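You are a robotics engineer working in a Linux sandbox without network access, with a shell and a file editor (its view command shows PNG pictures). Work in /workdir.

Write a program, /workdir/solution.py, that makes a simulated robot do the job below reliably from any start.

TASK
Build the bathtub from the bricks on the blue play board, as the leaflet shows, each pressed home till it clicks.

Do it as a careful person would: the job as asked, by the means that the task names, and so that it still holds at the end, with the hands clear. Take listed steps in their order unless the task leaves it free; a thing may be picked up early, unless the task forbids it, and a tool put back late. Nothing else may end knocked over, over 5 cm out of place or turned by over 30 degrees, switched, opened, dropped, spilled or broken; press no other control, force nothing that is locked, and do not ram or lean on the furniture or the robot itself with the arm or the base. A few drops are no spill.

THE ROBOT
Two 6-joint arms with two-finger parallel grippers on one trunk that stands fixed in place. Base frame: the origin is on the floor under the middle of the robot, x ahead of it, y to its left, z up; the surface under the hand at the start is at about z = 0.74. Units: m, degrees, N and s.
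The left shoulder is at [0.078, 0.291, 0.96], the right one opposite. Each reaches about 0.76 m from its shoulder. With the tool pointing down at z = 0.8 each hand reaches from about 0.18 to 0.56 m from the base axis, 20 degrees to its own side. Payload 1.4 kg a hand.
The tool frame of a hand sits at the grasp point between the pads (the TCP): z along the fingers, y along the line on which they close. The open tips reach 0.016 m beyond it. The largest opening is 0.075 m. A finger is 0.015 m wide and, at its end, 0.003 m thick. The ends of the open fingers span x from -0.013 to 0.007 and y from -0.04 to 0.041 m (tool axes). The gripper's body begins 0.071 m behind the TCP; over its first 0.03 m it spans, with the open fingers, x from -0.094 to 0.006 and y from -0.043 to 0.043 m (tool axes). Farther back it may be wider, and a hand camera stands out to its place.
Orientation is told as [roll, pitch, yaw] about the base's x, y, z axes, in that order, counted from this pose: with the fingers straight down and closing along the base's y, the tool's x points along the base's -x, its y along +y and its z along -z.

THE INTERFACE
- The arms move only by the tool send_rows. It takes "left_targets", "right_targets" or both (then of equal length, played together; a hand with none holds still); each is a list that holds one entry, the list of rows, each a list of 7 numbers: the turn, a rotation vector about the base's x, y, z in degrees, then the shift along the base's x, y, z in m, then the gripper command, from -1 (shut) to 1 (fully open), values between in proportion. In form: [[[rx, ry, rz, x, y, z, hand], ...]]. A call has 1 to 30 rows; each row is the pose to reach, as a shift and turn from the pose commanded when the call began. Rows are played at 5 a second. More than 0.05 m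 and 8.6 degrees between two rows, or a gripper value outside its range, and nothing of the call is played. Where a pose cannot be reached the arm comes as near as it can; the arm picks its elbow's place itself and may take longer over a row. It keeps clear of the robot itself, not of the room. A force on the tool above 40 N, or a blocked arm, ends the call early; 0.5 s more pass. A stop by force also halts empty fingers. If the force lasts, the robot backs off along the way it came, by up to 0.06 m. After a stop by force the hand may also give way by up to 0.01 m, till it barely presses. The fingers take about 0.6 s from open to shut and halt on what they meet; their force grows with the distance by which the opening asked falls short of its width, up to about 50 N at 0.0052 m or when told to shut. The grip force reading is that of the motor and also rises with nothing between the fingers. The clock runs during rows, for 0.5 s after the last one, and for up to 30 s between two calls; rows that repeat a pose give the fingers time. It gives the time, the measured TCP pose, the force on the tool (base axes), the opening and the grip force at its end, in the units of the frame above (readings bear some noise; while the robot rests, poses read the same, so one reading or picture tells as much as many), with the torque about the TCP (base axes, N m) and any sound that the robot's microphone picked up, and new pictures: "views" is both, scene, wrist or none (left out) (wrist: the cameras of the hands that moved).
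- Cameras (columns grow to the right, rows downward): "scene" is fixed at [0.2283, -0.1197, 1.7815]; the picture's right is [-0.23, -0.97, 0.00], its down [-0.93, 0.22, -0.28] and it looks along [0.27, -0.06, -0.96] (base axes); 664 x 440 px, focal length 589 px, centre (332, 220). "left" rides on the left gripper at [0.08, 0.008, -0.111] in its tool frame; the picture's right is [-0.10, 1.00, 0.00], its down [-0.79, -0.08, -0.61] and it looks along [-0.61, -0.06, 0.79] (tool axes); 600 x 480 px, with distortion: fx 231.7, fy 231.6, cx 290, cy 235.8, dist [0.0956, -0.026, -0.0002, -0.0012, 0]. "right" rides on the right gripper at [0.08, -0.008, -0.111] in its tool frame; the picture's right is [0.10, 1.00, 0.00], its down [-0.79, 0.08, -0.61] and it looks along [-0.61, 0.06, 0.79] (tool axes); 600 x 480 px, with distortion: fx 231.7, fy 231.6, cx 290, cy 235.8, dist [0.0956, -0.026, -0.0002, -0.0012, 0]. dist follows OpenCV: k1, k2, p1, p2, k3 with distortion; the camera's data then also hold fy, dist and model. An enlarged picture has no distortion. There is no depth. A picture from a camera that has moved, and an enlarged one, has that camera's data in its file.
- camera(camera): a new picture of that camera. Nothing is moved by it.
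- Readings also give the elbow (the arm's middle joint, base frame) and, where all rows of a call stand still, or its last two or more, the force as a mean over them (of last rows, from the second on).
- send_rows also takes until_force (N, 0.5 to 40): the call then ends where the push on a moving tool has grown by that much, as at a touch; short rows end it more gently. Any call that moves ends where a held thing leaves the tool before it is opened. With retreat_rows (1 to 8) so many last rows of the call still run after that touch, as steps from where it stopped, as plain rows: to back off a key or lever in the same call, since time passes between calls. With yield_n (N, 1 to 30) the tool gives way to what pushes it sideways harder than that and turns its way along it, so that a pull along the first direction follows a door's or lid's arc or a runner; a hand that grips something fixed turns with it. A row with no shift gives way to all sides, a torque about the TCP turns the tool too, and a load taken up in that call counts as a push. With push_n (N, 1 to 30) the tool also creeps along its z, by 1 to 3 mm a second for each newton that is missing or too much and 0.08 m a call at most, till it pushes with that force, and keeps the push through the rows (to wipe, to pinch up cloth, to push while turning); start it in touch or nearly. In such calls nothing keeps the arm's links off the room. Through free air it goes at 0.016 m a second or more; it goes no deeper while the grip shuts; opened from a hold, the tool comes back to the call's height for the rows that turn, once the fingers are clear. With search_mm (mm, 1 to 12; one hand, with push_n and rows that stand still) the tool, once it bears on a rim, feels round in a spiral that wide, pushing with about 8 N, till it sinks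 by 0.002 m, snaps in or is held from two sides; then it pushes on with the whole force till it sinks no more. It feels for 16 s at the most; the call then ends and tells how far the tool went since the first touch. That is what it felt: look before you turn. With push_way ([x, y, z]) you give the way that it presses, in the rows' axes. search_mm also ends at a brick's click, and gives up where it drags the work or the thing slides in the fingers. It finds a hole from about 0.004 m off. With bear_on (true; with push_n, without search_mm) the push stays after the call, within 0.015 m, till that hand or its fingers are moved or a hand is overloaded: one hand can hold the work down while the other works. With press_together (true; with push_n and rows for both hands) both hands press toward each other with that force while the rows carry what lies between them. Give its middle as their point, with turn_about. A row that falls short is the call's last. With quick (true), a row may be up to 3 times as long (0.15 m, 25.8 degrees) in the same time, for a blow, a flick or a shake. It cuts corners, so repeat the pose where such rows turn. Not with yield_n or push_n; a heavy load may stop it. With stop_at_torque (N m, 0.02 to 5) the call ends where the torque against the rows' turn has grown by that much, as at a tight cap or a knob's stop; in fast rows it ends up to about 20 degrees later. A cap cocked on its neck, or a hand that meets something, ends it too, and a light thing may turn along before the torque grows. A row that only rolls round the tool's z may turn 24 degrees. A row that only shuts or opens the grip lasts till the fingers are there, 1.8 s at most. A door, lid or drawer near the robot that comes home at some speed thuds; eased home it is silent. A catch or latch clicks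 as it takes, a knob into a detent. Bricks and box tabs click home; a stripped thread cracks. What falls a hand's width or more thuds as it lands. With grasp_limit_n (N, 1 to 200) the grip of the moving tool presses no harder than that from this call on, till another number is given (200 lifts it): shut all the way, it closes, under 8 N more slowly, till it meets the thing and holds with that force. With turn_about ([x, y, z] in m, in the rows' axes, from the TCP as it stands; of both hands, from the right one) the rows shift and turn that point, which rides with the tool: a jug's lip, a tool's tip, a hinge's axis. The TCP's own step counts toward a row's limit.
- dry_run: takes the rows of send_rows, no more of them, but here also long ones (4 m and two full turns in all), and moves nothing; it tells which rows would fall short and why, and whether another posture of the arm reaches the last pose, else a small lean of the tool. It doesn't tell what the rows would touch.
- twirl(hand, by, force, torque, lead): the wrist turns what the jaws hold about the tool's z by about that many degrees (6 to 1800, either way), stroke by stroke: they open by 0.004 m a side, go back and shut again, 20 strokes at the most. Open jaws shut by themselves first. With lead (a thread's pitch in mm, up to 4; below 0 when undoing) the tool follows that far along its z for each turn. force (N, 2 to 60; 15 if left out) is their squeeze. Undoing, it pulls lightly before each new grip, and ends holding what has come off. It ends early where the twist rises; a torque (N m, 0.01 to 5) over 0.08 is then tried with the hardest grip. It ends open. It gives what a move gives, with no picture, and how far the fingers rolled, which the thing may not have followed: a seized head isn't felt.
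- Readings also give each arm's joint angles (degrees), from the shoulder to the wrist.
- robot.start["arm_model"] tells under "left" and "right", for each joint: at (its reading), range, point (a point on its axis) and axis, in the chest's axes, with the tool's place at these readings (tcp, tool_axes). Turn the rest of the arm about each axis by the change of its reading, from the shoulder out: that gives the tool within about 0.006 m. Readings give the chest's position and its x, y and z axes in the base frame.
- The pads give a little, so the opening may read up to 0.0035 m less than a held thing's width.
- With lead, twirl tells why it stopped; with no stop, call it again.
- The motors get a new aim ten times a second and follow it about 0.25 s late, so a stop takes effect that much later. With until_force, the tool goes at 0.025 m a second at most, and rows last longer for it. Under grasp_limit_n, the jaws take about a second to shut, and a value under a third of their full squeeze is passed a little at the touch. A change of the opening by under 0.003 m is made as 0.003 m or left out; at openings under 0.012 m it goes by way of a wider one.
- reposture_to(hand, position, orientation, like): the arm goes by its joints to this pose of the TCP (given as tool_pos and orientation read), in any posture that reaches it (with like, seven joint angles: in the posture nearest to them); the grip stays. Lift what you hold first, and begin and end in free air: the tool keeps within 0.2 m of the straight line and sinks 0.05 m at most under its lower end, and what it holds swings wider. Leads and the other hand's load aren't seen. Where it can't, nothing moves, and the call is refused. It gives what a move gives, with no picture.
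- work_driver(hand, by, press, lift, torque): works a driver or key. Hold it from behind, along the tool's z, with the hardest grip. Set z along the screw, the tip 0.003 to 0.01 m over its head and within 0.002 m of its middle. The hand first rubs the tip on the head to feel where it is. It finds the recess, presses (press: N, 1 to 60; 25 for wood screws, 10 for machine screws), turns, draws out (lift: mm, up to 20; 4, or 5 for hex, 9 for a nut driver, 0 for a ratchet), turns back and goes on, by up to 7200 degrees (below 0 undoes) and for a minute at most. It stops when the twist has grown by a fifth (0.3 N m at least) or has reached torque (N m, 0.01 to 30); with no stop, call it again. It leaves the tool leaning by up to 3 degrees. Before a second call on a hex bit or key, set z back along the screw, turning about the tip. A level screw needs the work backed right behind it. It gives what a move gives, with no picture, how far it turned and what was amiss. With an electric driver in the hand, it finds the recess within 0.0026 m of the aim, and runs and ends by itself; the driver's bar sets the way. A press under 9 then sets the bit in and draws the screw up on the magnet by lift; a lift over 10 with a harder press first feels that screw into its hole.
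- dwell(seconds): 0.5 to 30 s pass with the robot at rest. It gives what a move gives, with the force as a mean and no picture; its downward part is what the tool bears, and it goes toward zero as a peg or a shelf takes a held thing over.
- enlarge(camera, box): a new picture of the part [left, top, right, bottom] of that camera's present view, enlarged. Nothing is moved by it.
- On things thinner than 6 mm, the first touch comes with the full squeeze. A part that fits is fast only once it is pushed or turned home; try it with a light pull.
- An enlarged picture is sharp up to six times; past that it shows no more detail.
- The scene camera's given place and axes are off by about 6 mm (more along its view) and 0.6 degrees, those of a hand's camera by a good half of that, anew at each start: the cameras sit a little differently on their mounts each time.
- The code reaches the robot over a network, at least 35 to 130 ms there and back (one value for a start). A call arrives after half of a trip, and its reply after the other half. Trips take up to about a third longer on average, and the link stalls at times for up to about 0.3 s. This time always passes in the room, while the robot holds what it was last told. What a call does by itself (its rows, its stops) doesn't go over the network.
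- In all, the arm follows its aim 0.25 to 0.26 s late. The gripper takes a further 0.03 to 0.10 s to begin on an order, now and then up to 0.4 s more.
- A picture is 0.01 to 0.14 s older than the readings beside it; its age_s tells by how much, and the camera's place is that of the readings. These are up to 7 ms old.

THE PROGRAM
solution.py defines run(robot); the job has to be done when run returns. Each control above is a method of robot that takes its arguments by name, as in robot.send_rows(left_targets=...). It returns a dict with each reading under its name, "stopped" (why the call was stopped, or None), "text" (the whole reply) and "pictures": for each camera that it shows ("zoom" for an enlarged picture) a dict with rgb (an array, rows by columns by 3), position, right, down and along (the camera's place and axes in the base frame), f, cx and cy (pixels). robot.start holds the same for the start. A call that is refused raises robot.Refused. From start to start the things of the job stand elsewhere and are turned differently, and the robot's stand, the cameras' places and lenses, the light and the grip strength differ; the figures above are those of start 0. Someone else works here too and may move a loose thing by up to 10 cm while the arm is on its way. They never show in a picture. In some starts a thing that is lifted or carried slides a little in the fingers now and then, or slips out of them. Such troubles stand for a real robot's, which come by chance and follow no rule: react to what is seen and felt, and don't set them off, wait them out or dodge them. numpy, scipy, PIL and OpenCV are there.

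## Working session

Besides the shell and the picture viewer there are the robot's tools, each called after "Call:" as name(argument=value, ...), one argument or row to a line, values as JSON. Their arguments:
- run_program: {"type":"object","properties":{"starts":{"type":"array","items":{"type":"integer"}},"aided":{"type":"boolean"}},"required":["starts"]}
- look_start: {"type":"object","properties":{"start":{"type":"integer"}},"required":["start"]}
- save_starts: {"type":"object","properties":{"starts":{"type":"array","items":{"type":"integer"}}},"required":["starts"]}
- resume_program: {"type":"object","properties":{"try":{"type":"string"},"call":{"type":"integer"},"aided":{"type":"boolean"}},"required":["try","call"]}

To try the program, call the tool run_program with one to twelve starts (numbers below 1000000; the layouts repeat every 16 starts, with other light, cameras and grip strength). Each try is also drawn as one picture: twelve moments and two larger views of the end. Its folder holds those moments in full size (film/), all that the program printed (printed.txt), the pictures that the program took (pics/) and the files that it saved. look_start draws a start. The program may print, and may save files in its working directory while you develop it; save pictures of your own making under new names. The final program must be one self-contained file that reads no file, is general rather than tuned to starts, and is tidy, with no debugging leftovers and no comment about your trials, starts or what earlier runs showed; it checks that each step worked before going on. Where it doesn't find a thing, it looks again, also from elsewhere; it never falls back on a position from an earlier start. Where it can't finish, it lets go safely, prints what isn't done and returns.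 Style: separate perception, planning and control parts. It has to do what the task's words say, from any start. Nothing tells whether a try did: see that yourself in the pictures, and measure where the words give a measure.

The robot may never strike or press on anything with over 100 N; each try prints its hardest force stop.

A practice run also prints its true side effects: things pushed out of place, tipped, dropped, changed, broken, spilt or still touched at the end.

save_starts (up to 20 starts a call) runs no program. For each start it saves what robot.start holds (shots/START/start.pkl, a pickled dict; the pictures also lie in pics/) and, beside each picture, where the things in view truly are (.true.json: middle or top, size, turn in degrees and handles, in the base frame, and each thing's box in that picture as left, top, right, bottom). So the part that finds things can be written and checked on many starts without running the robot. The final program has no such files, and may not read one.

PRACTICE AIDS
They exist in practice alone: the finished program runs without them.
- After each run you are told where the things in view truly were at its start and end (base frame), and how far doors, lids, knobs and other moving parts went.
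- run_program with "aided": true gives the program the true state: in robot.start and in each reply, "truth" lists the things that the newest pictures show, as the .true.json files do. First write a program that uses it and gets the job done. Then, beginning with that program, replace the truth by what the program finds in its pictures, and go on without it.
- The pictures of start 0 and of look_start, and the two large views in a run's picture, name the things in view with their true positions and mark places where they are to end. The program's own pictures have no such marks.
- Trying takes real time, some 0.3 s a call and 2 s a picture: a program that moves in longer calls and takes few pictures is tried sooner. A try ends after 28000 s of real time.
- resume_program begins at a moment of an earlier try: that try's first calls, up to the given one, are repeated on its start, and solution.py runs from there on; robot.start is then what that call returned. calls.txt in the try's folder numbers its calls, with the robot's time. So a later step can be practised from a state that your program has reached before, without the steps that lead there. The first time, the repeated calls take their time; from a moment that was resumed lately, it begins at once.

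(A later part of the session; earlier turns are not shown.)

```bash
cd /workdir/runs; for d in 028_*; do echo "=== $d"; grep -E "^(DONE|SETBACK|CRASH|survey|press| tips)|Error" $d/out.txt | cut -c1-130 | sed 's/Board(.*) missing/missing/; s/dq.*give/give/'; done
```

```text
=== 028_start1
survey Board(front=array([ -0.01, 446.82]), back=array([ -0.01, 672.88]), ends=(np.float64(-613.1726009714785), np.float64(101.227
survey Board(front=array([ -0.01, 446.82]), back=array([ -0.01, 672.88]), ends=(np.float64(-613.1726009714785), np.float64(101.227
survey Board(front=array([ -0.01, 446.82]), back=array([ -0.01, 672.88]), ends=(np.float64(-613.1726009714785), np.float64(101.227
press 26 [2.8, 0.3, 25.0] give 1.12 click
DONE 1 clicks 1 t 153.9 call 112 rt 849
press 26 [1.2, 0.8, 24.2] give 1.12 click
DONE 2 clicks 1 t 211.7 call 153 rt 1188
press 26 [0.6, 0.2, 24.6] give 1.12 click
DONE 3 clicks 1 t 235.9 call 174 rt 1451
=== 028_start13
survey Board(front=array([  0.03, 449.27]), back=array([  0.02, 676.6 ]), ends=(np.float64(-679.8370256426589), np.float64(136.764
survey Board(front=array([  0.03, 449.27]), back=array([  0.02, 676.6 ]), ends=(np.float64(-679.8370256426589), np.float64(136.764
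press 26 [1.2, -0.8, 25.7] give 1.12 click
DONE 1 clicks 1 t 171.5 call 119 rt 786
press 26 [0.9, 0.4, 24.8] give 1.12 click
DONE 2 clicks 1 t 223.5 call 154 rt 1049
press 26 [0.8, 1.0, 24.6] give 1.12 click
DONE 3 clicks 1 t 254.8 call 176 rt 1335
=== 028_start14
survey Board(front=array([ -0.  , 441.29]), back=array([ -0.  , 668.99]), ends=(np.float64(-524.2713817573022), np.float64(208.777
survey Board(front=array([ -0.  , 441.29]), back=array([ -0.  , 668.99]), ends=(np.float64(-524.2713817573022), np.float64(208.777
survey Board(front=array([ -0.  , 441.29]), back=array([ -0.  , 668.99]), ends=(np.float64(-524.2713817573022), np.float64(208.777
survey Board(front=array([ -0.  , 441.29]), back=array([ -0.  , 668.99]), ends=(np.float64(-524.2713817573022), np.float64(208.777
survey Board(front=array([ -0.  , 441.29]), back=array([ -0.  , 668.99]), ends=(np.float64(-524.2713817573022), np.float64(208.777
survey Board(front=array([ -0.  , 441.29]), back=array([ -0.  , 668.99]), ends=(np.float64(-524.2713817573022), np.float64(208.777
survey Board(front=array([ -0.  , 441.29]), back=array([ -0.  , 668.99]), ends=(np.float64(-524.2713817573022), np.float64(208.777
survey Board(front=array([ -0.  , 441.29]), back=array([ -0.  , 668.99]), ends=(np.float64(-524.2713817573022), np.float64(208.777
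survey Board(front=array([ -0.  , 441.29]), back=array([ -0.  , 668.99]), ends=(np.float64(-524.2713817573022), np.float64(208.777
survey Board(front=array([ -0.  , 441.29]), back=array([ -0.  , 668.99]), ends=(np.float64(-524.2713817573022), np.float64(208.777
survey Board(front=array([ -0.  , 441.29]), back=array([ -0.  , 668.99]), ends=(np.float64(-524.2713817573022), np.float64(208.777
survey Board(front=array([ -0.  , 441.29]), back=array([ -0.  , 668.99]), ends=(np.float64(-524.2713817573022), np.float64(208.777
SETBACK the right arm was stopped: stopped in row 4 (right hand): the force on the tool passed its limit at 40 N (the readings are
survey Board(front=array([ -0.  , 441.29]), back=array([ -0.  , 668.99]), ends=(np.float64(-524.2713817573022), np.float64(208.777
survey Board(front=array([ -0.  , 441.29]), back=array([ -0.  , 668.99]), ends=(np.float64(-524.2713817573022), np.float64(208.777
survey Board(front=array([ -0.  , 441.29]), back=array([ -0.  , 668.99]), ends=(np.float64(-524.2713817573022), np.float64(208.777
survey Board(front=array([ -0.  , 441.29]), back=array([ -0.  , 668.99]), ends=(np.float64(-524.2713817573022), np.float64(208.777
survey Board(front=array([ -0.  , 441.29]), back=array([ -0.  , 668.99]), ends=(np.float64(-524.2713817573022), np.float64(208.777
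survey Board(front=array([ -0.  , 441.29]), back=array([ -0.  , 668.99]), ends=(np.float64(-524.2713817573022), np.float64(208.777
survey Board(front=array([ -0.  , 441.29]), back=array([ -0.  , 668.99]), ends=(np.float64(-524.2713817573022), np.float64(208.777
survey Board(front=array([ -0.  , 441.29]), back=array([ -0.  , 668.99]), ends=(np.float64(-524.2713817573022), np.float64(208.777
survey Board(front=array([ -0.  , 441.29]), back=array([ -0.  , 668.99]), ends=(np.float64(-524.2713817573022), np.float64(208.777
survey Board(front=array([ -0.  , 441.29]), back=array([ -0.  , 668.99]), ends=(np.float64(-524.2713817573022), np.float64(208.777
SETBACK the green 6x10 plate is not in sight call 268
=== 028_start3
survey Board(front=array([ -0.01, 441.9 ]), back=array([ -0.01, 665.38]), ends=(np.float64(-512.1720084952452), np.float64(280.235
survey Board(front=array([ -0.01, 441.9 ]), back=array([ -0.01, 665.38]), ends=(np.float64(-512.1720084952452), np.float64(280.235
press 26 [3.1, 3.6, 24.2] give 1.12 click
DONE 1 clicks 1 t 155.5 call 121 rt 667
press 26 [-0.8, -1.3, 23.9] give 1.12 click
DONE 2 clicks 1 t 203.2 call 154 rt 869
press 26 [1.9, 0.4, 24.8] give 1.12 None
press 35 [4.0, 0.7, 34.5] give 1.16 click
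SETBACK the right arm was stopped: stopped in row 1 (right hand): the arm was blocked; the commanded pose is now the measured one 
survey Board(front=array([ -0.01, 441.9 ]), back=array([ -0.01, 665.38]), ends=(np.float64(-512.1720084952452), np.float64(280.235
survey Board(front=array([ -0.01, 441.9 ]), back=array([ -0.01, 665.38]), ends=(np.float64(-512.1720084952452), np.float64(280.235
survey Board(front=array([ -0.01, 441.9 ]), back=array([ -0.01, 665.38]), ends=(np.float64(-512.1720084952452), np.float64(280.235
survey Board(front=array([ -0.01, 441.9 ]), back=array([ -0.01, 665.38]), ends=(np.float64(-512.1720084952452), np.float64(280.235
survey Board(front=array([ -0.01, 441.9 ]), back=array([ -0.01, 665.38]), ends=(np.float64(-512.1720084952452), np.float64(280.235
survey Board(front=array([ -0.01, 441.9 ]), back=array([ -0.01, 665.38]), ends=(np.float64(-512.1720084952452), np.float64(280.235
survey Board(front=array([ -0.01, 441.9 ]), back=array([ -0.01, 665.38]), ends=(np.float64(-512.1720084952452), np.float64(280.235
survey Board(front=array([ -0.01, 441.9 ]), back=array([ -0.01, 665.38]), ends=(np.float64(-512.1720084952452), np.float64(280.235
survey Board(front=array([ -0.01, 441.9 ]), back=array([ -0.01, 665.38]), ends=(np.float64(-512.1720084952452), np.float64(280.235
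survey Board(front=array([ -0.01, 441.9 ]), back=array([ -0.01, 665.38]), ends=(np.float64(-512.1720084952452), np.float64(280.235
SETBACK the green 6x10 plate is not in sight call 241
=== 028_start5
survey Board(front=array([  0.01, 449.16]), back=array([  0.  , 671.94]), ends=(np.float64(-520.3609607987131), np.float64(201.696
press 26 [-2.3, -0.9, 25.5] give 1.12 click
DONE 1 clicks 1 t 155.3 call 117 rt 740
press 26 [1.3, 0.6, 25.1] give 1.12 click
DONE 2 clicks 1 t 207.0 call 156 rt 968
press 26 [-2.3, -0.9, 25.4] give 1.12 click
DONE 3 clicks 1 t 231.4 call 177 rt 1167
press 26 [-1.7, -0.3, 25.2] give 1.12 click
DONE 4 clicks 1 t 285.3 call 214 rt 1491
=== 028_start6
survey Board(front=array([  0.01, 443.81]), back=array([ -0.  , 668.82]), ends=(np.float64(-624.9904328516561), np.float64(157.017
survey Board(front=array([  0.01, 443.81]), back=array([ -0.  , 668.82]), ends=(np.float64(-624.9904328516561), np.float64(157.017
press 26 [-2.9, -0.6, 25.2] give 1.12 click
DONE 1 clicks 1 t 184.5 call 132 rt 781
press 26 [-0.1, -0.8, 26.0] give 1.12 None
SETBACK the right arm was stopped: stopped in row 2 (right hand): the arm was blocked; the commanded pose is now the measured one 
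survey Board(front=array([  0.01, 443.81]), back=array([ -0.  , 668.82]), ends=(np.float64(-624.9904328516561), np.float64(157.017
survey Board(front=array([  0.01, 443.81]), back=array([ -0.  , 668.82]), ends=(np.float64(-624.9904328516561), np.float64(157.017
survey Board(front=array([  0.01, 443.81]), back=array([ -0.  , 668.82]), ends=(np.float64(-624.9904328516561), np.float64(157.017
```

```bash
cd /workdir/dev; wc -l *.py; cat mk.sh; cat /tmp/e.py; cat x_dev.py; ls /workdir/runs | tail -12
```

```text
    87 g0_geom.py
    92 g0b_bricks.py
   363 g1_vision.py
    89 g2_kin.py
   397 g3_survey.py
   355 g4_plan.py
   207 g5_arm.py
   367 g6_build.py
    22 kin0.py
    15 mont.py
    14 plot.py
     8 rec.py
    27 util.py
    21 x_arm0.py
    43 x_arm1.py
   594 x_base.py
    40 x_dev.py
    88 x_tail.py
  2829 total
#!/bin/bash
cd /workdir/dev; cat g0_geom.py g0b_bricks.py g1_vision.py g3_survey.py g2_kin.py g4_plan.py g5_arm.py $(ls g6_*.py 2>/dev/null) "$@" > /workdir/solution.py; python -m py_compile /workdir/solution.py
def run(robot):
    robot=Rec(robot); b=Builder(robot); b.start0=robot.start; fails=0
    try:
        b.survey(); trouble=False
        while b.built<18 and time.time()-T0<CAP and fails<8:
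            try:
                if trouble: b.recover(); trouble=False
                if b.scene.tub is not None: freeze(b,robot.calls)
                log('== call',robot.calls,'cpu %.0f rt %.0f'%(time.process_time(),time.time()-T0)); b.advance()
            except Setback as s: log('SETBACK',s,'call',robot.calls); trouble=True; fails+=1
    except Exception: log('CRASH',traceback.format_exc()[-900:])
    pickle.dump(robot.log,open('log.pkl','wb'))
CAP=1500


# ---- development helpers ----
import pickle, builtins, os
np.set_printoptions(suppress=True, linewidth=220, precision=2)
_out = open('out.txt', 'a', buffering=1)
def print(*a): builtins.print(*a, file=_out)
class Rec:
    def __init__(s, robot): s.robot = robot; s.start = robot.start; s.log = []; s.Refused = robot.Refused; s.truth = robot.start.get('truth', []); s.calls = 0
    def __getattr__(s, n):
        def f(**kw):
            r = getattr(s.robot, n)(**kw); s.calls += 1
            s.truth = r.get('truth', s.truth)
            s.log.append((n, kw, {k: v for k, v in r.items() if k not in ('pictures', 'truth')})); return r
        return f
import time, sys, traceback
log = print
T0 = time.time()
_n = [0]
def show(picture, fit, tag):
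    img = picture.rgb.copy(); img[picture.blocked > 0] = img[picture.blocked > 0] * 0.7
    px = picture.project(apply(fit.place, fit.rows[:, :3]))
    for p, s in zip(px, fit.support): cv2.circle(img, tuple((np.clip(p, -99, 999) * 16).round().astype(int).tolist()), 9, (255, 255, 0) if s > .4 else (255, 0, 0), -1, cv2.LINE_AA, 4)
    _n[0] += 1; cv2.imwrite('d%03d_%s.jpg' % (_n[0], tag), img[..., ::-1]); _out.write('[%d]' % _n[0])
def keep(view, found):
    _n[0] += 1; pickle.dump(dict(rgb=view.rgb, f=view.f, centre=view.centre, camera=view.camera, blocked=view.blocked), open('v%03d.pkl' % _n[0], 'wb'))
    print('[%d] view' % _n[0], ' '.join('%s%d:%d' % (p.kind.colour[:2], len(p.kind.studs), 100 * p.evidence) for p in found))
def freeze(b, calls):
    def part(p): return dict(kind=KINDS.index(p.kind), place=p.place, evidence=p.evidence, level=p.level, view=id(p.view) if p.view is not None else None)
    def arm(a): return {k: (v if k != 'reply' else {x: y for x, y in v.items() if x not in ('pictures', 'arm_model')}) for k, v in a.__dict__.items() if k not in ('robot', 'kinematics')}
    d = dict(arms=[arm(a) for a in b.arms], board=b.scene.board.__dict__, loose=[part(p) for p in b.scene.loose], tub=part(b.scene.tub), built=b.built,
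             active=b.active.side, start=b.start0)
    pickle.dump(d, open('s%04d.pkl' % calls, 'wb'))
def thaw(robot, path):
    d = pickle.load(open(path, 'rb')); robot.start = d['start']; b = Builder(robot); b.start0 = d['start']; views = {None: None}
    for a, s in zip(b.arms, d['arms']): a.__dict__.update(s)
    b.built = d['built']; b.active = b.right if d['active'] == 'right' else b.left; b.calibrated = set(b.arms)
    def part(p): k = KINDS[p['kind']]; return Part(k, p['place'], tub_model(b.built) if k == BASE else model_of(k), p['evidence'], p['level'], False, views.setdefault(p['view'], object()))
    b.scene = Scene(Board(**d['board']), [part(p) for p in d['loose']], part(d['tub']))
    robot.calls = int(path[-8:-4]); return b
022_start9
023_start7
024_start7
025_start7
026_start7
027_start7
028_start1
028_start13
028_start14
028_start3
028_start5
028_start6
```

```bash
cd /workdir/dev; cat g0_geom.py g0b_bricks.py g5_arm.py
```

```text
from dataclasses import dataclass, field
from functools import cache
from itertools import islice, product

import cv2
import numpy as np
from scipy.spatial.transform import Rotation

cv2.setNumThreads(1)

# =============================================================================
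# Geometry (millimetres and degrees; a pose is a 4 x 4 matrix)
# =============================================================================

X, Y, Z = np.eye(3)


def pose(rotation=None, position=(0, 0, 0)):
    result = np.eye(4)
    if rotation is not None:
        result[:3, :3] = rotation
    result[:3, 3] = position
    return result


def shift(x=0.0, y=0.0, z=0.0):
    return pose(None, (x, y, z))


def turn(vector):
    """Rotation matrix of a rotation vector in degrees."""
    return cv2.Rodrigues(np.radians(np.asarray(vector, float)))[0]


def turn_of(rotation):
    return Rotation.from_matrix(rotation).as_rotvec(degrees=True)


def spin(axis, angle):
    return pose(turn(axis * angle))


def inverse(p):
    return pose(p[:3, :3].T, -p[:3, :3].T @ p[:3, 3])


def apply(p, points):
    return np.asarray(points, float) @ p[:3, :3].T + p[:3, 3]


def unit(v):
    return v / (np.linalg.norm(v, axis=-1, keepdims=True) + 1e-12)


def norm(v):
    return float(np.linalg.norm(v))


def wrap(angle, period=360.0):
    return (angle + period / 2) % period - period / 2


def heading(v):
    return float(np.degrees(np.arctan2(v[1], v[0])))


def angle_between(a, b):
    return float(np.degrees(np.arccos(np.clip(unit(a) @ unit(b), -1, 1))))


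def turn_onto(a, b):
    """The smallest rotation that takes direction a to direction b."""
    return turn(unit(np.cross(a, b)) * angle_between(a, b))


def difference(a, b):
    """Shift and turn (in the outer frame) that lead from pose b to pose a."""
    return np.r_[a[:3, 3] - b[:3, 3], turn_of(a[:3, :3] @ b[:3, :3].T)]


def nudged(p, step):
    return pose(turn(step[3:]) @ p[:3, :3], p[:3, 3] + step[:3])


def blend(a, b, share):
    return nudged(a, share * difference(b, a))



# =============================================================================
# The bricks and the leaflet
# =============================================================================

PITCH, BRICK, PLATE = 16.0, 19.2, 6.4
STUD_HEIGHT, STUD_RADIUS, HOLE_RADIUS, PLAY = 4.15, 4.63, 2.9, 0.3
TABLE, BOARD = 740.0, 747.0
COLOURS = {"green": (10, 65, 22), "yellow": (170, 115, 10), "white": (190, 190, 190), "blue": (10, 40, 115),
           "pink": (170, 85, 115), "brown": (60, 35, 25), "purple": (55, 25, 100), "grey": (85, 85, 85),
           "red": (130, 15, 20)}


@dataclass(frozen=True)
class Kind:
    """A sort of brick. Its frame lies in the middle of its underside, with x along its length."""

    colour: str
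    studs_x: int
    studs_y: int
    height: float
    round: bool = False

    def __str__(self):
        shape = "round brick" if self.round else "plate" if self.height == PLATE else "brick"
        return f"{self.colour} {self.studs_y}x{self.studs_x} {shape}"

    @property
    def half(self):
        return np.array([self.studs_x * PITCH / 2 - PLAY, self.studs_y * PITCH / 2 - PLAY, self.height / 2])

    @property
    def studs(self):
        return np.array([[(i - (self.studs_x - 1) / 2) * PITCH, (j - (self.studs_y - 1) / 2) * PITCH, 0]
                         for i in range(self.studs_x) for j in range(self.studs_y)])

    @property
    def corners(self):
        return np.array(list(product((-1, 1), (-1, 1), (0, 2)))) * self.half

    @property
    def symmetry(self):
        """The smallest turn about its upright that leaves it looking the same."""
        return 180 if self.studs_x != self.studs_y else 90 if self.studs_x > 1 else 1


BASE = Kind("green", 10, 6, PLATE)
FOOT = Kind("yellow", 4, 2, BRICK)
FLOOR = Kind("white", 8, 2, PLATE)
WATER = Kind("blue", 3, 2, PLATE)
SIDE = Kind("white", 6, 1, BRICK)
END = Kind("white", 4, 1, BRICK)
BATHER = Kind("pink", 2, 2, BRICK, True)
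TRAY = Kind("brown", 4, 1, PLATE)
SOAP = Kind("purple", 2, 1, BRICK)
PIPE = Kind("grey", 2, 1, BRICK)
HOT = Kind("red", 1, 1, BRICK, True)
COLD = Kind("blue", 1, 1, BRICK, True)
SPOUT = Kind("grey", 2, 2, BRICK)


@dataclass(frozen=True)
class Step:
    """A brick's place on the base: the column and row of its middle, and its height in plates."""

    number: int
    kind: Kind
    column: float
    row: float
    level: int
    crosswise: bool = False

    @property
    def place(self):
        return pose(turn(90 * self.crosswise * Z),
                    ((self.column - 4.5) * PITCH, (self.row - 2.5) * PITCH, self.level * PLATE))


LEAFLET = [
    Step(2, FOOT, 2.5, 2.5, 1, True), Step(2, FOOT, 6.5, 2.5, 1, True),
    Step(3, FLOOR, 4.5, 1.5, 4), Step(3, FLOOR, 4.5, 3.5, 4),
    Step(4, WATER, 3, 2.5, 5), Step(4, WATER, 6, 2.5, 5),
    Step(5, SIDE, 4.5, 4, 5), Step(5, SIDE, 4.5, 1, 5),
    Step(6, END, 1, 2.5, 5, True), Step(6, END, 8, 2.5, 5, True),
    Step(7, BATHER, 3.5, 2.5, 6), Step(7, TRAY, 6, 2.5, 8, True),
    Step(8, SOAP, 6, 2.5, 9, True), Step(8, PIPE, 8, 2.5, 8, True),
    Step(9, COLD, 8, 4, 8), Step(9, HOT, 8, 1, 8),
    Step(10, PIPE, 8, 2.5, 11, True),
    Step(11, SPOUT, 7.5, 2.5, 14),
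]
KINDS = [BASE, *dict.fromkeys(step.kind for step in LEAFLET)]


# =============================================================================
# Control: one arm with its gripper and its camera
# =============================================================================

FRICTION = np.array([0.3, 1.0, 0.6, 0.4, 0.35, 0.33])
STIFFNESS = np.array([80.0, 80.0, 80.0, 10.0, 10.0, 10.0])
TRIMMING = [1, 3, 4, 5]


class Setback(Exception):
    """A step did not go as planned, and the table has to be looked at again."""


class Arm:
    """Moves by joint angles, allowing for friction and for the error of its readings."""

    def __init__(self, robot, side):
        start = robot.start
        self.robot, self.side, self.reply = robot, side, start
        self.kinematics = Kinematics(start["arm_model"][side], 1000 * np.array(start["chest position"]))
        self.commanded, self.opening = read_pose(start, side), WIDEST
        self.lens = {key: value for key, value in start["pictures"][side].items() if key != "rgb"}
        self.tool_in_camera = inverse(Picture.read(start["pictures"][side]).camera) @ self.commanded
        self.error, self.sag, self.friction = np.zeros(6), np.zeros(6), FRICTION.copy()
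        self.slack, self.trimmed, self.lift = np.array([0.8 * FRICTION] * 2), np.zeros(6), 1.0
        self.slack[:, 1] = 1.2, 0.7
        self.give, self.clicks = 1.12, 0

    @property
    def angles(self):
        return np.delete(self.reply[self.side + "_joint angles"], 2)

    @property
    def width(self):
        return 1000 * self.reply[self.side + "_gripper_width"]

    @property
    def pose(self):
        return self.pose_at(self.angles)

    @property
    def camera(self):
        return self.pose @ inverse(self.tool_in_camera)

    def _error_at(self, tool):
        return (self.error.reshape(2, 3) @ turn(self.kinematics.bearing(tool) * Z).T).ravel()

    def pose_at(self, angles):
        read = self.kinematics.forward(angles)
        return nudged(read, self._error_at(read))

    def angles_for(self, tool):
        return self.kinematics.solve(nudged(tool, -self._error_at(tool)))[0]

    def margin(self, tool):
        return self.kinematics.margin(nudged(tool, -self._error_at(tool)))

    def correct(self, tool):
        """Take this as the true pose of the tool."""
        read = self.kinematics.forward(self.angles)
        self.error = (difference(tool, read).reshape(2, 3) @ turn(self.kinematics.bearing(read) * Z)).ravel()

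    def send(self, commands, opening=None):
        """Play joint commands, a row each, with more rows in between where a step is too long."""
        self.opening = self.opening if opening is None else min(opening, WIDEST)
        poses = [self.commanded]
        for command in commands:
            last, goal = poses[-1], self.kinematics.forward(command)
            step = difference(goal, last)
            count = int(max(norm(step[:3]) / 48, norm(step[3:]) / 8.2)) + 1
            poses += [blend(last, goal, (i + 1) / count) for i in range(count)]
        for first in range(1, len(poses), 30):
            batch = poses[first:first + 30]
            steps = [difference(p, self.commanded) for p in batch]
            rows = [[*step[3:].tolist(), *(step[:3] / 1000).tolist(), 2 * self.opening / WIDEST - 1] for step in steps]
            self.reply = self.robot.send_rows(**{self.side + "_targets": [rows]})
            self.clicks += str(self.reply.get("heard")).count("click")
            self.commanded = batch[-1]
            if self.reply["stopped"]:
                self.commanded = read_pose(self.reply, self.side)
                raise Setback(f"the {self.side} arm was stopped: {self.reply['stopped']}")

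    def follow(self, path, opening=None, free=True):
        """Run through joint angles; from a move in free air, learn how far the joints fall short."""
        steps = np.diff([self.angles, *path], axis=0)
        ways, way = [], np.zeros(6)
        for step in steps:
            way = np.where(np.abs(step) > 0.03, np.sign(step), way)
            ways.append(way)
        commands = [angles + self.sag + self.friction * way for angles, way in zip(path, ways)]
        self.send(commands + commands[-1:], opening)
        if free:
            short = np.clip(path[-1] - self.angles, -1, 1) * (np.abs(steps[-3:].sum(0)) > 0.5)
            self.sag += 0.4 * short
            self.friction = np.clip(self.friction + 0.2 * way * short, 0.3 * FRICTION, 2.5 * FRICTION)

    def glide(self, *goals, pace=12.0, opening=None, free=True):
        """Move the tool along straight lines, by pace millimetres a row."""
        path, last = [], self.pose
        for goal in goals:
            path += [self.angles_for(p) for p in straight(last, goal, pace)]
            last = goal
        self.follow(path, opening, free)

    def rest(self, opening=None, rows=2):
        """Stop pushing, and then set the fingers."""
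        self.send([self.angles + self.sag] * rows, opening)

    def lower(self, goal):
        """Go down to a pose and on till something bears the tool."""
        for extra in (5, 10, 16):
            target = shift(0, 0, -extra) @ goal
            self.glide(target, pace=7, free=False)
            if self.pose[2, 3] - target[2, 3] > 3:
                break
        self.rest(rows=1)

    def trim(self, point, error, again, landing):
        """Mend a small error (x, y, z, yaw) at a point by kicks that overcome the joints' friction.

        With landing, the tool hops: the shoulder lifts it a little and sets it down again.
        With again, the error is what the last trim left, and the kicks are tuned by it."""
        angles, tool = self.angles, self.pose
        local = shift(*apply(inverse(tool), point))
        effects = np.array([difference(self.pose_at(angles + step) @ local, tool @ local)[[0, 1, 2, 5]]
                            for step in np.eye(6)[TRIMMING]]).T
        change = np.zeros(6)
        change[TRIMMING] = np.linalg.solve(effects, -np.asarray(error))
        if again:
            self._tune(change, landing)
        drop, change[1] = change[1], change[1] * (not landing)
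        way = np.sign(change) * (np.abs(change) > 0.05)
        self.trimmed = change * np.abs(way)
        neutral = angles + self.sag
        kick = neutral + way * (self.slack[(way > 0) * 1, range(6)] + np.minimum(np.abs(change), 0.6)) + self.trimmed
        hold, shoulder = neutral + self.trimmed, np.eye(6)[1]
        if landing:
            up, down = -(self.friction[1] + self.lift) * shoulder, (self.friction[1] + max(drop, 0)) * shoulder
            self.send([neutral + up, kick + up, kick + up, hold + down, hold + down + 0.6 * shoulder])
        else:
            self.send([kick, kick, hold])

    def _tune(self, left, landing):
        way = np.sign(self.trimmed)
        if landing and np.abs(left - self.trimmed)[3:5].max() < 0.035:
            self.lift = min(self.lift + 0.2, 2.5)
            return
        self.lift -= 0.03 * landing
        for joint in np.flatnonzero(way):
            index = int(way[joint] > 0), joint
            self.slack[index] = np.clip(self.slack[index] + np.clip(0.6 * way[joint] * left[joint], -0.15, 0.15),
                                        0, 2.5 * FRICTION[joint])

    def press(self, point, forces):
        """Press straight down through a point with one force after the other, till something clicks."""
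        angles, clicks, level = self.angles, self.clicks, 0.0
        bend = np.degrees(self.kinematics.torques(angles, point, -Z) / STIFFNESS)
        for force in forces:
            goal = force * self.give
            ramp = np.linspace(level, goal, int((goal - level) / 11) + 2)[1:]
            self.send([angles + self.sag + share * bend for share in (*ramp, goal)])
            felt, level = norm(self.reply[self.side + "_ft_force"]), goal
            log('press', force, self.reply[self.side + '_ft_force'], 'dq', self.angles - angles, 'give %.2f' % self.give, self.reply.get('heard'))
            if self.clicks > clicks:
                break
            self.give = np.clip(self.give * (force / felt) ** 0.7, 0.8, 1.35)
        self.send([angles + self.sag + share * level * bend for share in (0.5, 0.05)])

    def picture(self, points):
        """An enlarged picture that shows these points of the room, with the gripper masked."""
        camera = self.camera
        points = apply(inverse(camera), points)
        flat = np.clip(points[:, :2] / np.maximum(points[:, 2:], 20), -1.3, 1.3)
        square = (flat ** 2).sum(1, keepdims=True)
        k1, k2 = self.lens["dist"][:2]
        pixels = self.lens["f"] * flat * (1 + k1 * square + k2 * square ** 2) + [self.lens["cx"], self.lens["cy"]]
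        size = np.array(self.robot.start["pictures"][self.side]["rgb"].shape[1::-1])
        half = np.minimum(size / 2, size / 2 * max(1 / 6, (np.ptp(pixels, axis=0) / size).max()))
        middle = np.clip((pixels.min(0) + pixels.max(0)) / 2, half, size - half)
        box = np.r_[middle - half, middle + half].round().astype(int).tolist()
        picture = Picture.read(self.robot.enlarge(camera=self.side, box=box)["pictures"]["zoom"])
        picture.camera = camera
        mask_gripper(picture, self.tool_in_camera, self.width)
        return picture

    def calibrate(self):
        """Find out how the camera sits on the gripper, from the look of the fingers."""
        shots = []
        for opening in (WIDEST, 22.0):
            self.rest(opening)
            picture = self.picture(apply(self.pose, list(product((-25, 15), (-62, 62), (-35, 25)))))
            picture.blocked[:] = 0
            shots.append((picture, self.width))
        score, tool = locate_fingers(shots, self.tool_in_camera)
        if score > 0.5:
            self.tool_in_camera = tool
        return score > 0.5

    def top_view(self):
        """The table under the camera as seen from straight above."""
        foot = self.camera[:3, 3] * [1, 1, 0] + STUD_LEVEL * Z
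        frame = pose(turn(self.kinematics.bearing(self.pose) * Z), foot)
        tiles = [self.picture(apply(frame, list(product(outward, across, [0]))))
                 for outward in ((-125, 90), (80, 295)) for across in ((-185, 5), (-5, 185))]
        return top_view(tiles, self.camera)
```

```bash
cd /workdir/dev; cat g6_build.py
```

```text
# =============================================================================
# Control: the job
# =============================================================================


PRESSING = (26, 35)


class Builder:
    """Finds the bricks, brings each within the right arm's reach, and sets it on the base."""

    def __init__(self, robot):
        self.right, self.left = self.arms = Arm(robot, "right"), Arm(robot, "left")
        self.scene, self.built = Scene(), 0
        self.active, self.calibrated, self.held = None, set(), None

    # ---- Moving about ----

    def travel(self, arm, goal, opening=None):
        """Move one arm to a pose over all parts, after the other arm has made room."""
        if self.active is not arm:
            other = self.left if arm is self.right else self.right
            other.follow(route(other, self.scene, resting(other), other.opening))
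            self.active = arm
        scene, load = self.scene, []
        if self.held is not None:
            scene = scene.without(self.held.part)
            load = [apply(inverse(self.held.hold), self.held.part.model.edges[::8, :3])]
        arm.follow(route(arm, scene, goal, max(arm.opening, opening or 0, arm.width), load), opening)
        if self.held is not None and arm.width < self.held.grasp.width - 5:
            raise Setback(f"the {self.held.part.kind} slipped out")

    # ---- Looking ----

    def view_from(self, arm, bearing):
        self.travel(arm, lookout(arm, bearing), WIDEST if arm not in self.calibrated else 6)
        if arm not in self.calibrated:
            if arm.calibrate():
                self.calibrated.add(arm)
            arm.rest(6)
        view = arm.top_view()
        found = find_upright(view, self.built)
        board = self.scene.board
        change = levelling([(part.place, in_room_axes(fit.information, view.camera),
                             BOARD if board is None else board.ground(part.middle)) for part, fit in found.items()],
                           arm.pose[:3, 3], (5, 3, 3))
        arm.correct(change @ arm.pose)
        view.camera = change @ view.camera
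        for part in found:
            part.place = change @ part.place
        keep(view, found)
        return view, list(found)

    def survey(self, near=None):
        """Look the table over till all bricks are known, first around a point if one is given."""
        scene, views = self.scene, []
        for part in scene.parts:
            part.fresh = False
        for offset in (0, 12):
            stations = [(arm, bearing + offset) for arm in (self.left, self.right) for bearing in LOOKOUTS[arm.side]]
            if near is not None:
                stations.sort(key=lambda s: abs(heading(near[:2] - s[0].kinematics.foot) - s[1])
                              + norm(near[:2] - s[0].kinematics.foot) / 10)
            for station in stations:
                views.append(self.view_from(*station))
                if near is None and station is not stations[-1]:
                    continue
                scene.board = scene.board or find_board([board_rim(*view) for view in views])
                if scene.board is None:
                    continue
                for view, parts in views:
                    scene.take_in(view, [grounded(view, part, scene.board) for part in parts], self.built)
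                for view, _ in views:
                    for kind in scene.missing(self.built):
                        if kind != BASE:
                            scene.take_in(view, find_toppled(view, kind, scene.parts, scene.board), self.built)
                views = []
                log('survey', scene.board, 'missing', [str(k) for k in scene.missing(self.built)])
                if not scene.missing(self.built):
                    return

    def sight(self, arm, part, reach, picture=None, screens=()):
        """Find a part near its known place, and mend that place and the arm's error by it."""
        if picture is None:
            picture = arm.picture(apply(part.place, part.model.corners + np.sign(part.model.corners - part.model.centre)
                                        * [reach + 4, reach + 4, 2]))
        back = inverse(picture.camera)
        screens = [*screens, *((other.model, back @ other.place) for other in self.scene.parts
                               if other is not part and (self.held is None or other is not self.held.part)
                               and norm(other.middle - part.middle) < 130)]
        tilt = 1.5 if part.level else 4
        prior = belief(back @ part.place, back[:3, :3], (15, 15, 4), (tilt, tilt, 6))
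        turns = (0, -4, 4) if reach > 10 and part.kind.studs_x > 2 else (0,)
        fit = track(picture, part.model, back @ part.place, reach, prior, screens, turns)
        show(picture, fit, 'sight')
        if fit.score < 0.5:
            self.scene.loose = self.scene.without(part).loose
            raise Setback(f"the {part.kind} is not where it was")
        found = Part(part.kind, picture.camera @ fit.place, part.model)
        up = up_axis(part.place)
        if part.level and angle_between(found.place[:3, :3] @ up, Z) < 5:
            pivot = shift(*arm.pose[:3, 3])
            change = pivot @ pose(turn_onto(found.place[:3, :3] @ up, Z)) @ inverse(pivot)
            change = shift(0, 0, part.middle[2] - apply(change, found.middle)[2]) @ change
            arm.correct(change @ arm.pose)
            found.place, picture.camera = change @ found.place, change @ picture.camera
        else:
            part.level = False
        moved = found.middle - part.middle
        log('  sight', part.kind, 'score %.2f/%.2f' % (fit.score, fit.weakest), 'moved', moved, 'yaw %.1f' % difference(found.place, part.place)[5], 'E', arm.error)
        for other in self.scene.loose:
            if other is not part and other.view is part.view is not None and norm(moved) < 14:
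                other.place = shift(*moved[:2]) @ other.place
        part.place = found.place
        return norm(moved)

    def sight_held(self, arm, picture, reach, screens=()):
        """Measure how the held part sits in the fingers."""
        held = self.held
        mask_gripper(picture, arm.tool_in_camera, arm.width, inner_faces=False)
        place = arm.tool_in_camera @ inverse(held.hold)
        prior = belief(place, arm.tool_in_camera[:3, :3], (5, 2, 5), (2, 5, 2))
        fit = track(picture, held.part.model, place, reach, prior, screens)
        show(picture, fit, 'held')
        log('  held score %.2f/%.2f' % (fit.score, fit.weakest), difference(inverse(arm.tool_in_camera) @ fit.place, inverse(held.grasp.shut)), 'w %.1f' % arm.width)
        if fit.score > 0.45:
            held.hold = inverse(fit.place) @ arm.tool_in_camera
        return fit.score > 0.45

    # ---- Picking up and setting down ----

    def pick(self, arm, part, grasp):
        """Take a part; False if it turns out to lie so that another grasp has to be planned."""
        def error():
            return apply(inverse(part.place @ grasp.hold), arm.pose[:3, 3])

        log('PICK', part.kind, arm.side, 'at', part.middle, 'tilt %.0f' % part.tilt, 'studs' * grasp.by_studs, 'tool z', (part.place @ grasp.hold)[:3, 2], 't', arm.reply['time'])
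        self.travel(arm, backed_off(part.place @ grasp.hold, 40), grasp.opening)
        self.sight(arm, part, 24)
        if not self.scene.without(part).admits(part.place @ grasp.hold, grasp.opening, 0.5) \
                or arm.margin(part.place @ grasp.hold) < 0.5:
            return False
        if grasp.opening - grasp.width < 11.8 or norm(error()[:2]) > 7:
            arm.glide(backed_off(part.place @ grasp.hold, 9 if grasp.by_studs else 22))
            self.sight(arm, part, 6)
            log('  mouth', error())
        allowed = np.array([1.8, 1.5 if grasp.by_studs else 3.5, 1.4])
        arm.glide(shift(0, 0, -2.5 * grasp.lands) @ part.place @ grasp.hold, pace=6, free=not grasp.lands)
        for attempt in range(8):
            self.sight(arm, part, 6)
            log('  at', error())
            if (np.abs(error()) < allowed).all():
                break
            miss = difference(arm.pose, part.place @ grasp.hold)
            arm.trim(arm.pose[:3, 3], [*miss[:3], 0], attempt > 0, grasp.lands)
            allowed += [0.2, 0.15, 0.2]
        else:
            arm.glide(backed_off(part.place @ grasp.hold, 40))
            return False
        hold = grasp.shut @ shift(*error() * [1, 0, 1])
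        arm.rest(0, rows=3)
        log('  shut w %.1f of %.1f' % (arm.width, grasp.width), arm.reply[arm.side + '_grip_force'])
        self.held = Held(part, grasp, hold)
        if not -5 < arm.width - grasp.width < 2.5:
            self.held = None
            arm.rest(grasp.opening, rows=3)
            arm.glide(backed_off(arm.pose, 40))
            raise Setback(f"the fingers did not close on the {part.kind}")
        lifted = shift(0, 0, 14) @ arm.pose
        arm.glide(lifted, backed_off(lifted, 12), pace=13)
        return True

    def set_down(self, arm, place):
        held = self.held
        part = held.part
        self.travel(arm, shift(0, 0, 22) @ place @ held.hold)
        self.sight_held(arm, arm.picture(apply(arm.pose @ inverse(held.hold), part.model.corners * 1.3 - 3 * Z)), 8)
        arm.lower(place @ held.hold)
        part.place = arm.pose @ inverse(held.hold)
        log('DOWN', part.kind, difference(part.place, place), 't', arm.reply['time'])
        part.place = settled(part, self.scene.board, part.middle + 1000 * Z)
        part.level, part.view, self.held = True, None, None
        arm.rest(held.grasp.opening, rows=3)
        arm.glide(backed_off(arm.pose, 12), backed_off(arm.pose, 40))

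    def ferry(self, part, spots, arms=None, yaws=range(0, 360, 20)):
        plan = plan_ferry(arms or self.arms, self.scene, part, spots, yaws)
        if plan is None:
            raise Setback(f"there is no way to move the {part.kind}")
        arm, grasp, place = plan
        if self.pick(arm, part, grasp):
            self.set_down(arm, place)
            return True
        return False

    def park(self, part):
        middle = (part.middle + self.scene.tub.middle) / 2
        return self.ferry(part, parking_spots(self.right, self.scene, middle))

    # ---- Building ----

    def prepare_site(self):
        """Bring the base to where the right arm reaches all of it with its tool upright."""
        tub = self.scene.tub
        site = sites(self.right, self.scene)[0]
        for part in in_the_way(self.scene, site):
            self.park(part)
        if self.ferry(tub, [site[:3, 3]], [self.right], (-90,) if self.built else (-90, 90)):
            if not self.built and tub.place[1, 0] > 0:
                tub.place = tub.place @ spin(Z, 180)

    def site_is_good(self):
        tub = self.scene.tub
        return (tub.level and (self.scene.board.ground(apply(tub.place, BASE.corners * [1, 0.8, 1])) == BOARD).all()
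                and all(self.right.margin(shift(0, 0, 15) @ tub.place @ step.place @ building_grasps(step)[0].hold) > 3
                        for step in LEAFLET[self.built:]))

    def gauge(self, step, reach, brick=None):
        """Where the held brick, or one that lies on the tub, is from its place, seen in one picture of both."""
        arm, tub = self.right, self.scene.tub
        place = arm.pose @ inverse(self.held.hold) if brick is None else brick.place
        span = np.maximum(step.kind.half[:2] + 6, 42) + reach
        around = np.array(list(product((-span[0], span[0]), (-span[1], span[1]), (0, 20))))
        model = model_of(step.kind)
        picture = arm.picture(np.vstack([apply(tub.place @ step.place, around), apply(place, model.corners)]))
        in_tub = inverse(tub.place) @ place
        self.sight(arm, tub, reach, picture, [(model, inverse(picture.camera) @ place)])
        back = inverse(picture.camera)
        if brick is None:
            if not self.sight_held(arm, picture, min(reach, 8), [(tub.model, back @ tub.place)]):
                raise Setback(f"the {step.kind} does not sit in the fingers as it should")
            place = arm.pose @ inverse(self.held.hold)
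        else:
            guess = back @ tub.place @ in_tub
            fit = track(picture, model, guess, reach, belief(guess, back[:3, :3], (3, 3, 3), (2, 2, 2)),
                        [(tub.model, back @ tub.place)])
            show(picture, fit, 'seated')
            if fit.score < 0.45:
                raise Setback(f"the {step.kind} is not on its place")
            place = brick.place = picture.camera @ fit.place
        reading = Reading(step, tub.place @ step.place, place, picture.camera[:3, 3])
        log(' gauge', reading.error, 'h %.2f lean %.2f' % (reading.centred_height, reading.lean), 't', arm.reply['time'], 'rt %.0f' % (time.time() - T0))
        return reading

    def over_seat(self, step, height, shy=0.0):
        """The tool's pose with the held brick over its place, shy of the bricks beside it."""
        away = -shy * sum((direction for direction, _ in walls(step)), np.zeros(3))
        return self.scene.tub.place @ shift(*away + height * Z) @ step.place @ self.held.hold

    def set_brick(self, step):
        """Bring the held brick onto its studs and press it home."""
        arm, held = self.right, self.held
        log('SET', step.kind)
        self.travel(arm, self.over_seat(step, max(self.scene.tub.model.high[2] - step.place[2, 3], 0) + 12, 2))
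        self.gauge(step, 20)
        if finger_room(step, held.hold, held.grasp) < 0.3 or angle_between(held.hold[:3, 2], -Z) > 7:
            raise Setback(f"the {step.kind} has slid in the fingers")
        wall = max([STUD_HEIGHT] + [height for _, height in walls(step)])
        clicks = arm.clicks
        for _ in range(4):
            for height in sorted({wall + 6, STUD_HEIGHT + 6} if wall > 10 else {wall + 5}, reverse=True):
                arm.glide(self.over_seat(step, height, 2 if wall > 10 else 0.6), free=height > wall)
                self.gauge(step, 5)
            reading = self.engage(step)
            if reading is not None:
                brick = self.release(step, reading)
                return self.confirm(step, brick, clicks, reading)
        raise Setback(f"the {step.kind} would not go onto its studs")

    def engage(self, step):
        """Hop the held brick about till the studs enter it, and press; the last reading, or None to begin anew."""
        arm = self.right
        levels = np.array([STUD_HEIGHT, *(height + extra for _, height in walls(step) for extra in (0, STUD_HEIGHT))])
        bias, doubt, level, hopped = 0.4, 1.2, np.inf, False
        arm.glide(self.over_seat(step, -1, 0.3), pace=5, free=False)
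        for _ in range(14):
            reading = self.gauge(step, 4)
            if reading.may_be_engaged(bias, doubt):
                arm.press(reading.middle_of(np.vstack(footings(step))), PRESSING)
                reading, hopped = self.gauge(step, 4), False
                if reading.may_be_engaged(bias, doubt, 3.5):
                    return reading
            height = reading.error[2] - reading.lean - bias
            last, level = level, levels[np.abs(levels - height).argmin()]
            if abs(height - level) < 1.5:
                bias, doubt = bias + height - level, 0.4
            else:
                level = height
            if norm(reading.error[:2]) > 4.5 or norm(reading.error[3:5]) > 2:
                return None
            if STUD_HEIGHT + 1.5 < level < last - 1.5 and (last < np.inf or level not in levels):
                arm.glide(self.over_seat(step, -1), pace=5, free=False)
                hopped = False
            else:
                log('   hop', reading.miss(level), 'level %.1f bias %.2f lift %.2f' % (level, bias, arm.lift), arm.slack[:, 3:].ravel())
                arm.trim(reading.place[:3, 3], reading.miss(level), hopped and level == last, True)
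                hopped = True
        return None

    def release(self, step, reading):
        arm, held = self.right, self.held
        arm.rest(release_opening(held.grasp), rows=3)
        self.scene.loose.remove(held.part)
        held.part.place, self.held = reading.place, None
        arm.glide(shift(0, 0, 26) @ arm.pose, pace=9)
        return held.part

    def confirm(self, step, brick, clicks, reading):
        """Make sure that a brick on its studs is home, pressing with the fingertips over each footing if need be."""
        arm, tub = self.right, self.scene.tub
        for studs in footings(step) * 3:
            if reading.is_home(arm.clicks > clicks):
                break
            top = reading.middle_of(studs) + (step.kind.height + STUD_HEIGHT + TIP) * Z
            arm.glide(pose(arm.pose[:3, :3], top + 14 * Z), opening=0)
            offset = -tub.place[:3, 3]
            self.gauge(step, 6, brick)
            top += offset + tub.place[:3, 3]
            arm.lower(pose(arm.pose[:3, :3], top))
            log(' tips', arm.pose[:3, 3] - top)
            arm.press(apply(arm.pose, TIP * Z), PRESSING)
            arm.glide(shift(0, 0, 22) @ arm.pose, pace=9)
            reading = self.gauge(step, 6, brick)
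        if not reading.is_home(arm.clicks > clicks):
            raise Setback(f"the {step.kind} would not go home")
        self.built += 1
        tub.model = tub_model(self.built)
        log('DONE', self.built, 'clicks', arm.clicks - clicks, 't', arm.reply['time'], 'call', arm.robot.calls, 'rt %.0f' % (time.time() - T0))

    def recover(self):
        """After a setback: empty the hand, and look again around the place where it happened."""
        arm, held = self.active, self.held
        near = arm.pose[:3, 3]
        if held is not None and arm.width < held.grasp.width - 5:
            self.scene.loose, self.held = self.scene.without(held.part).loose, None
        elif held is not None:
            arm.glide(shift(0, 0, 25) @ arm.pose)
            place = plan_set_down(arm, self.scene, held.part, held.grasp, parking_spots(self.right, self.scene, near))
            self.set_down(arm, place)
            near = place[:3, 3]
        self.survey(near)

    def advance(self):
        """Do the next thing that the job needs."""
        step = LEAFLET[self.built]
        if self.scene.tub is None or not any(part.kind == step.kind for part in self.scene.loose):
            raise Setback(f"the {BASE if self.scene.tub is None else step.kind} is not in sight")
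        if not self.site_is_good():
            return self.prepare_site()
        parts = [part for part in self.scene.loose if part.kind == step.kind]
        for part in parts:
            plan = plan_direct(self.right, self.scene, part, step)
            if plan is not None:
                grasp, part.place = plan
                if self.pick(self.right, part, grasp):
                    self.set_brick(step)
                return
        self.park(min(parts, key=lambda part: norm(part.middle - self.scene.tub.middle)))


@dataclass
class Held:
    part: Part
    grasp: Grasp
    hold: np.ndarray
```

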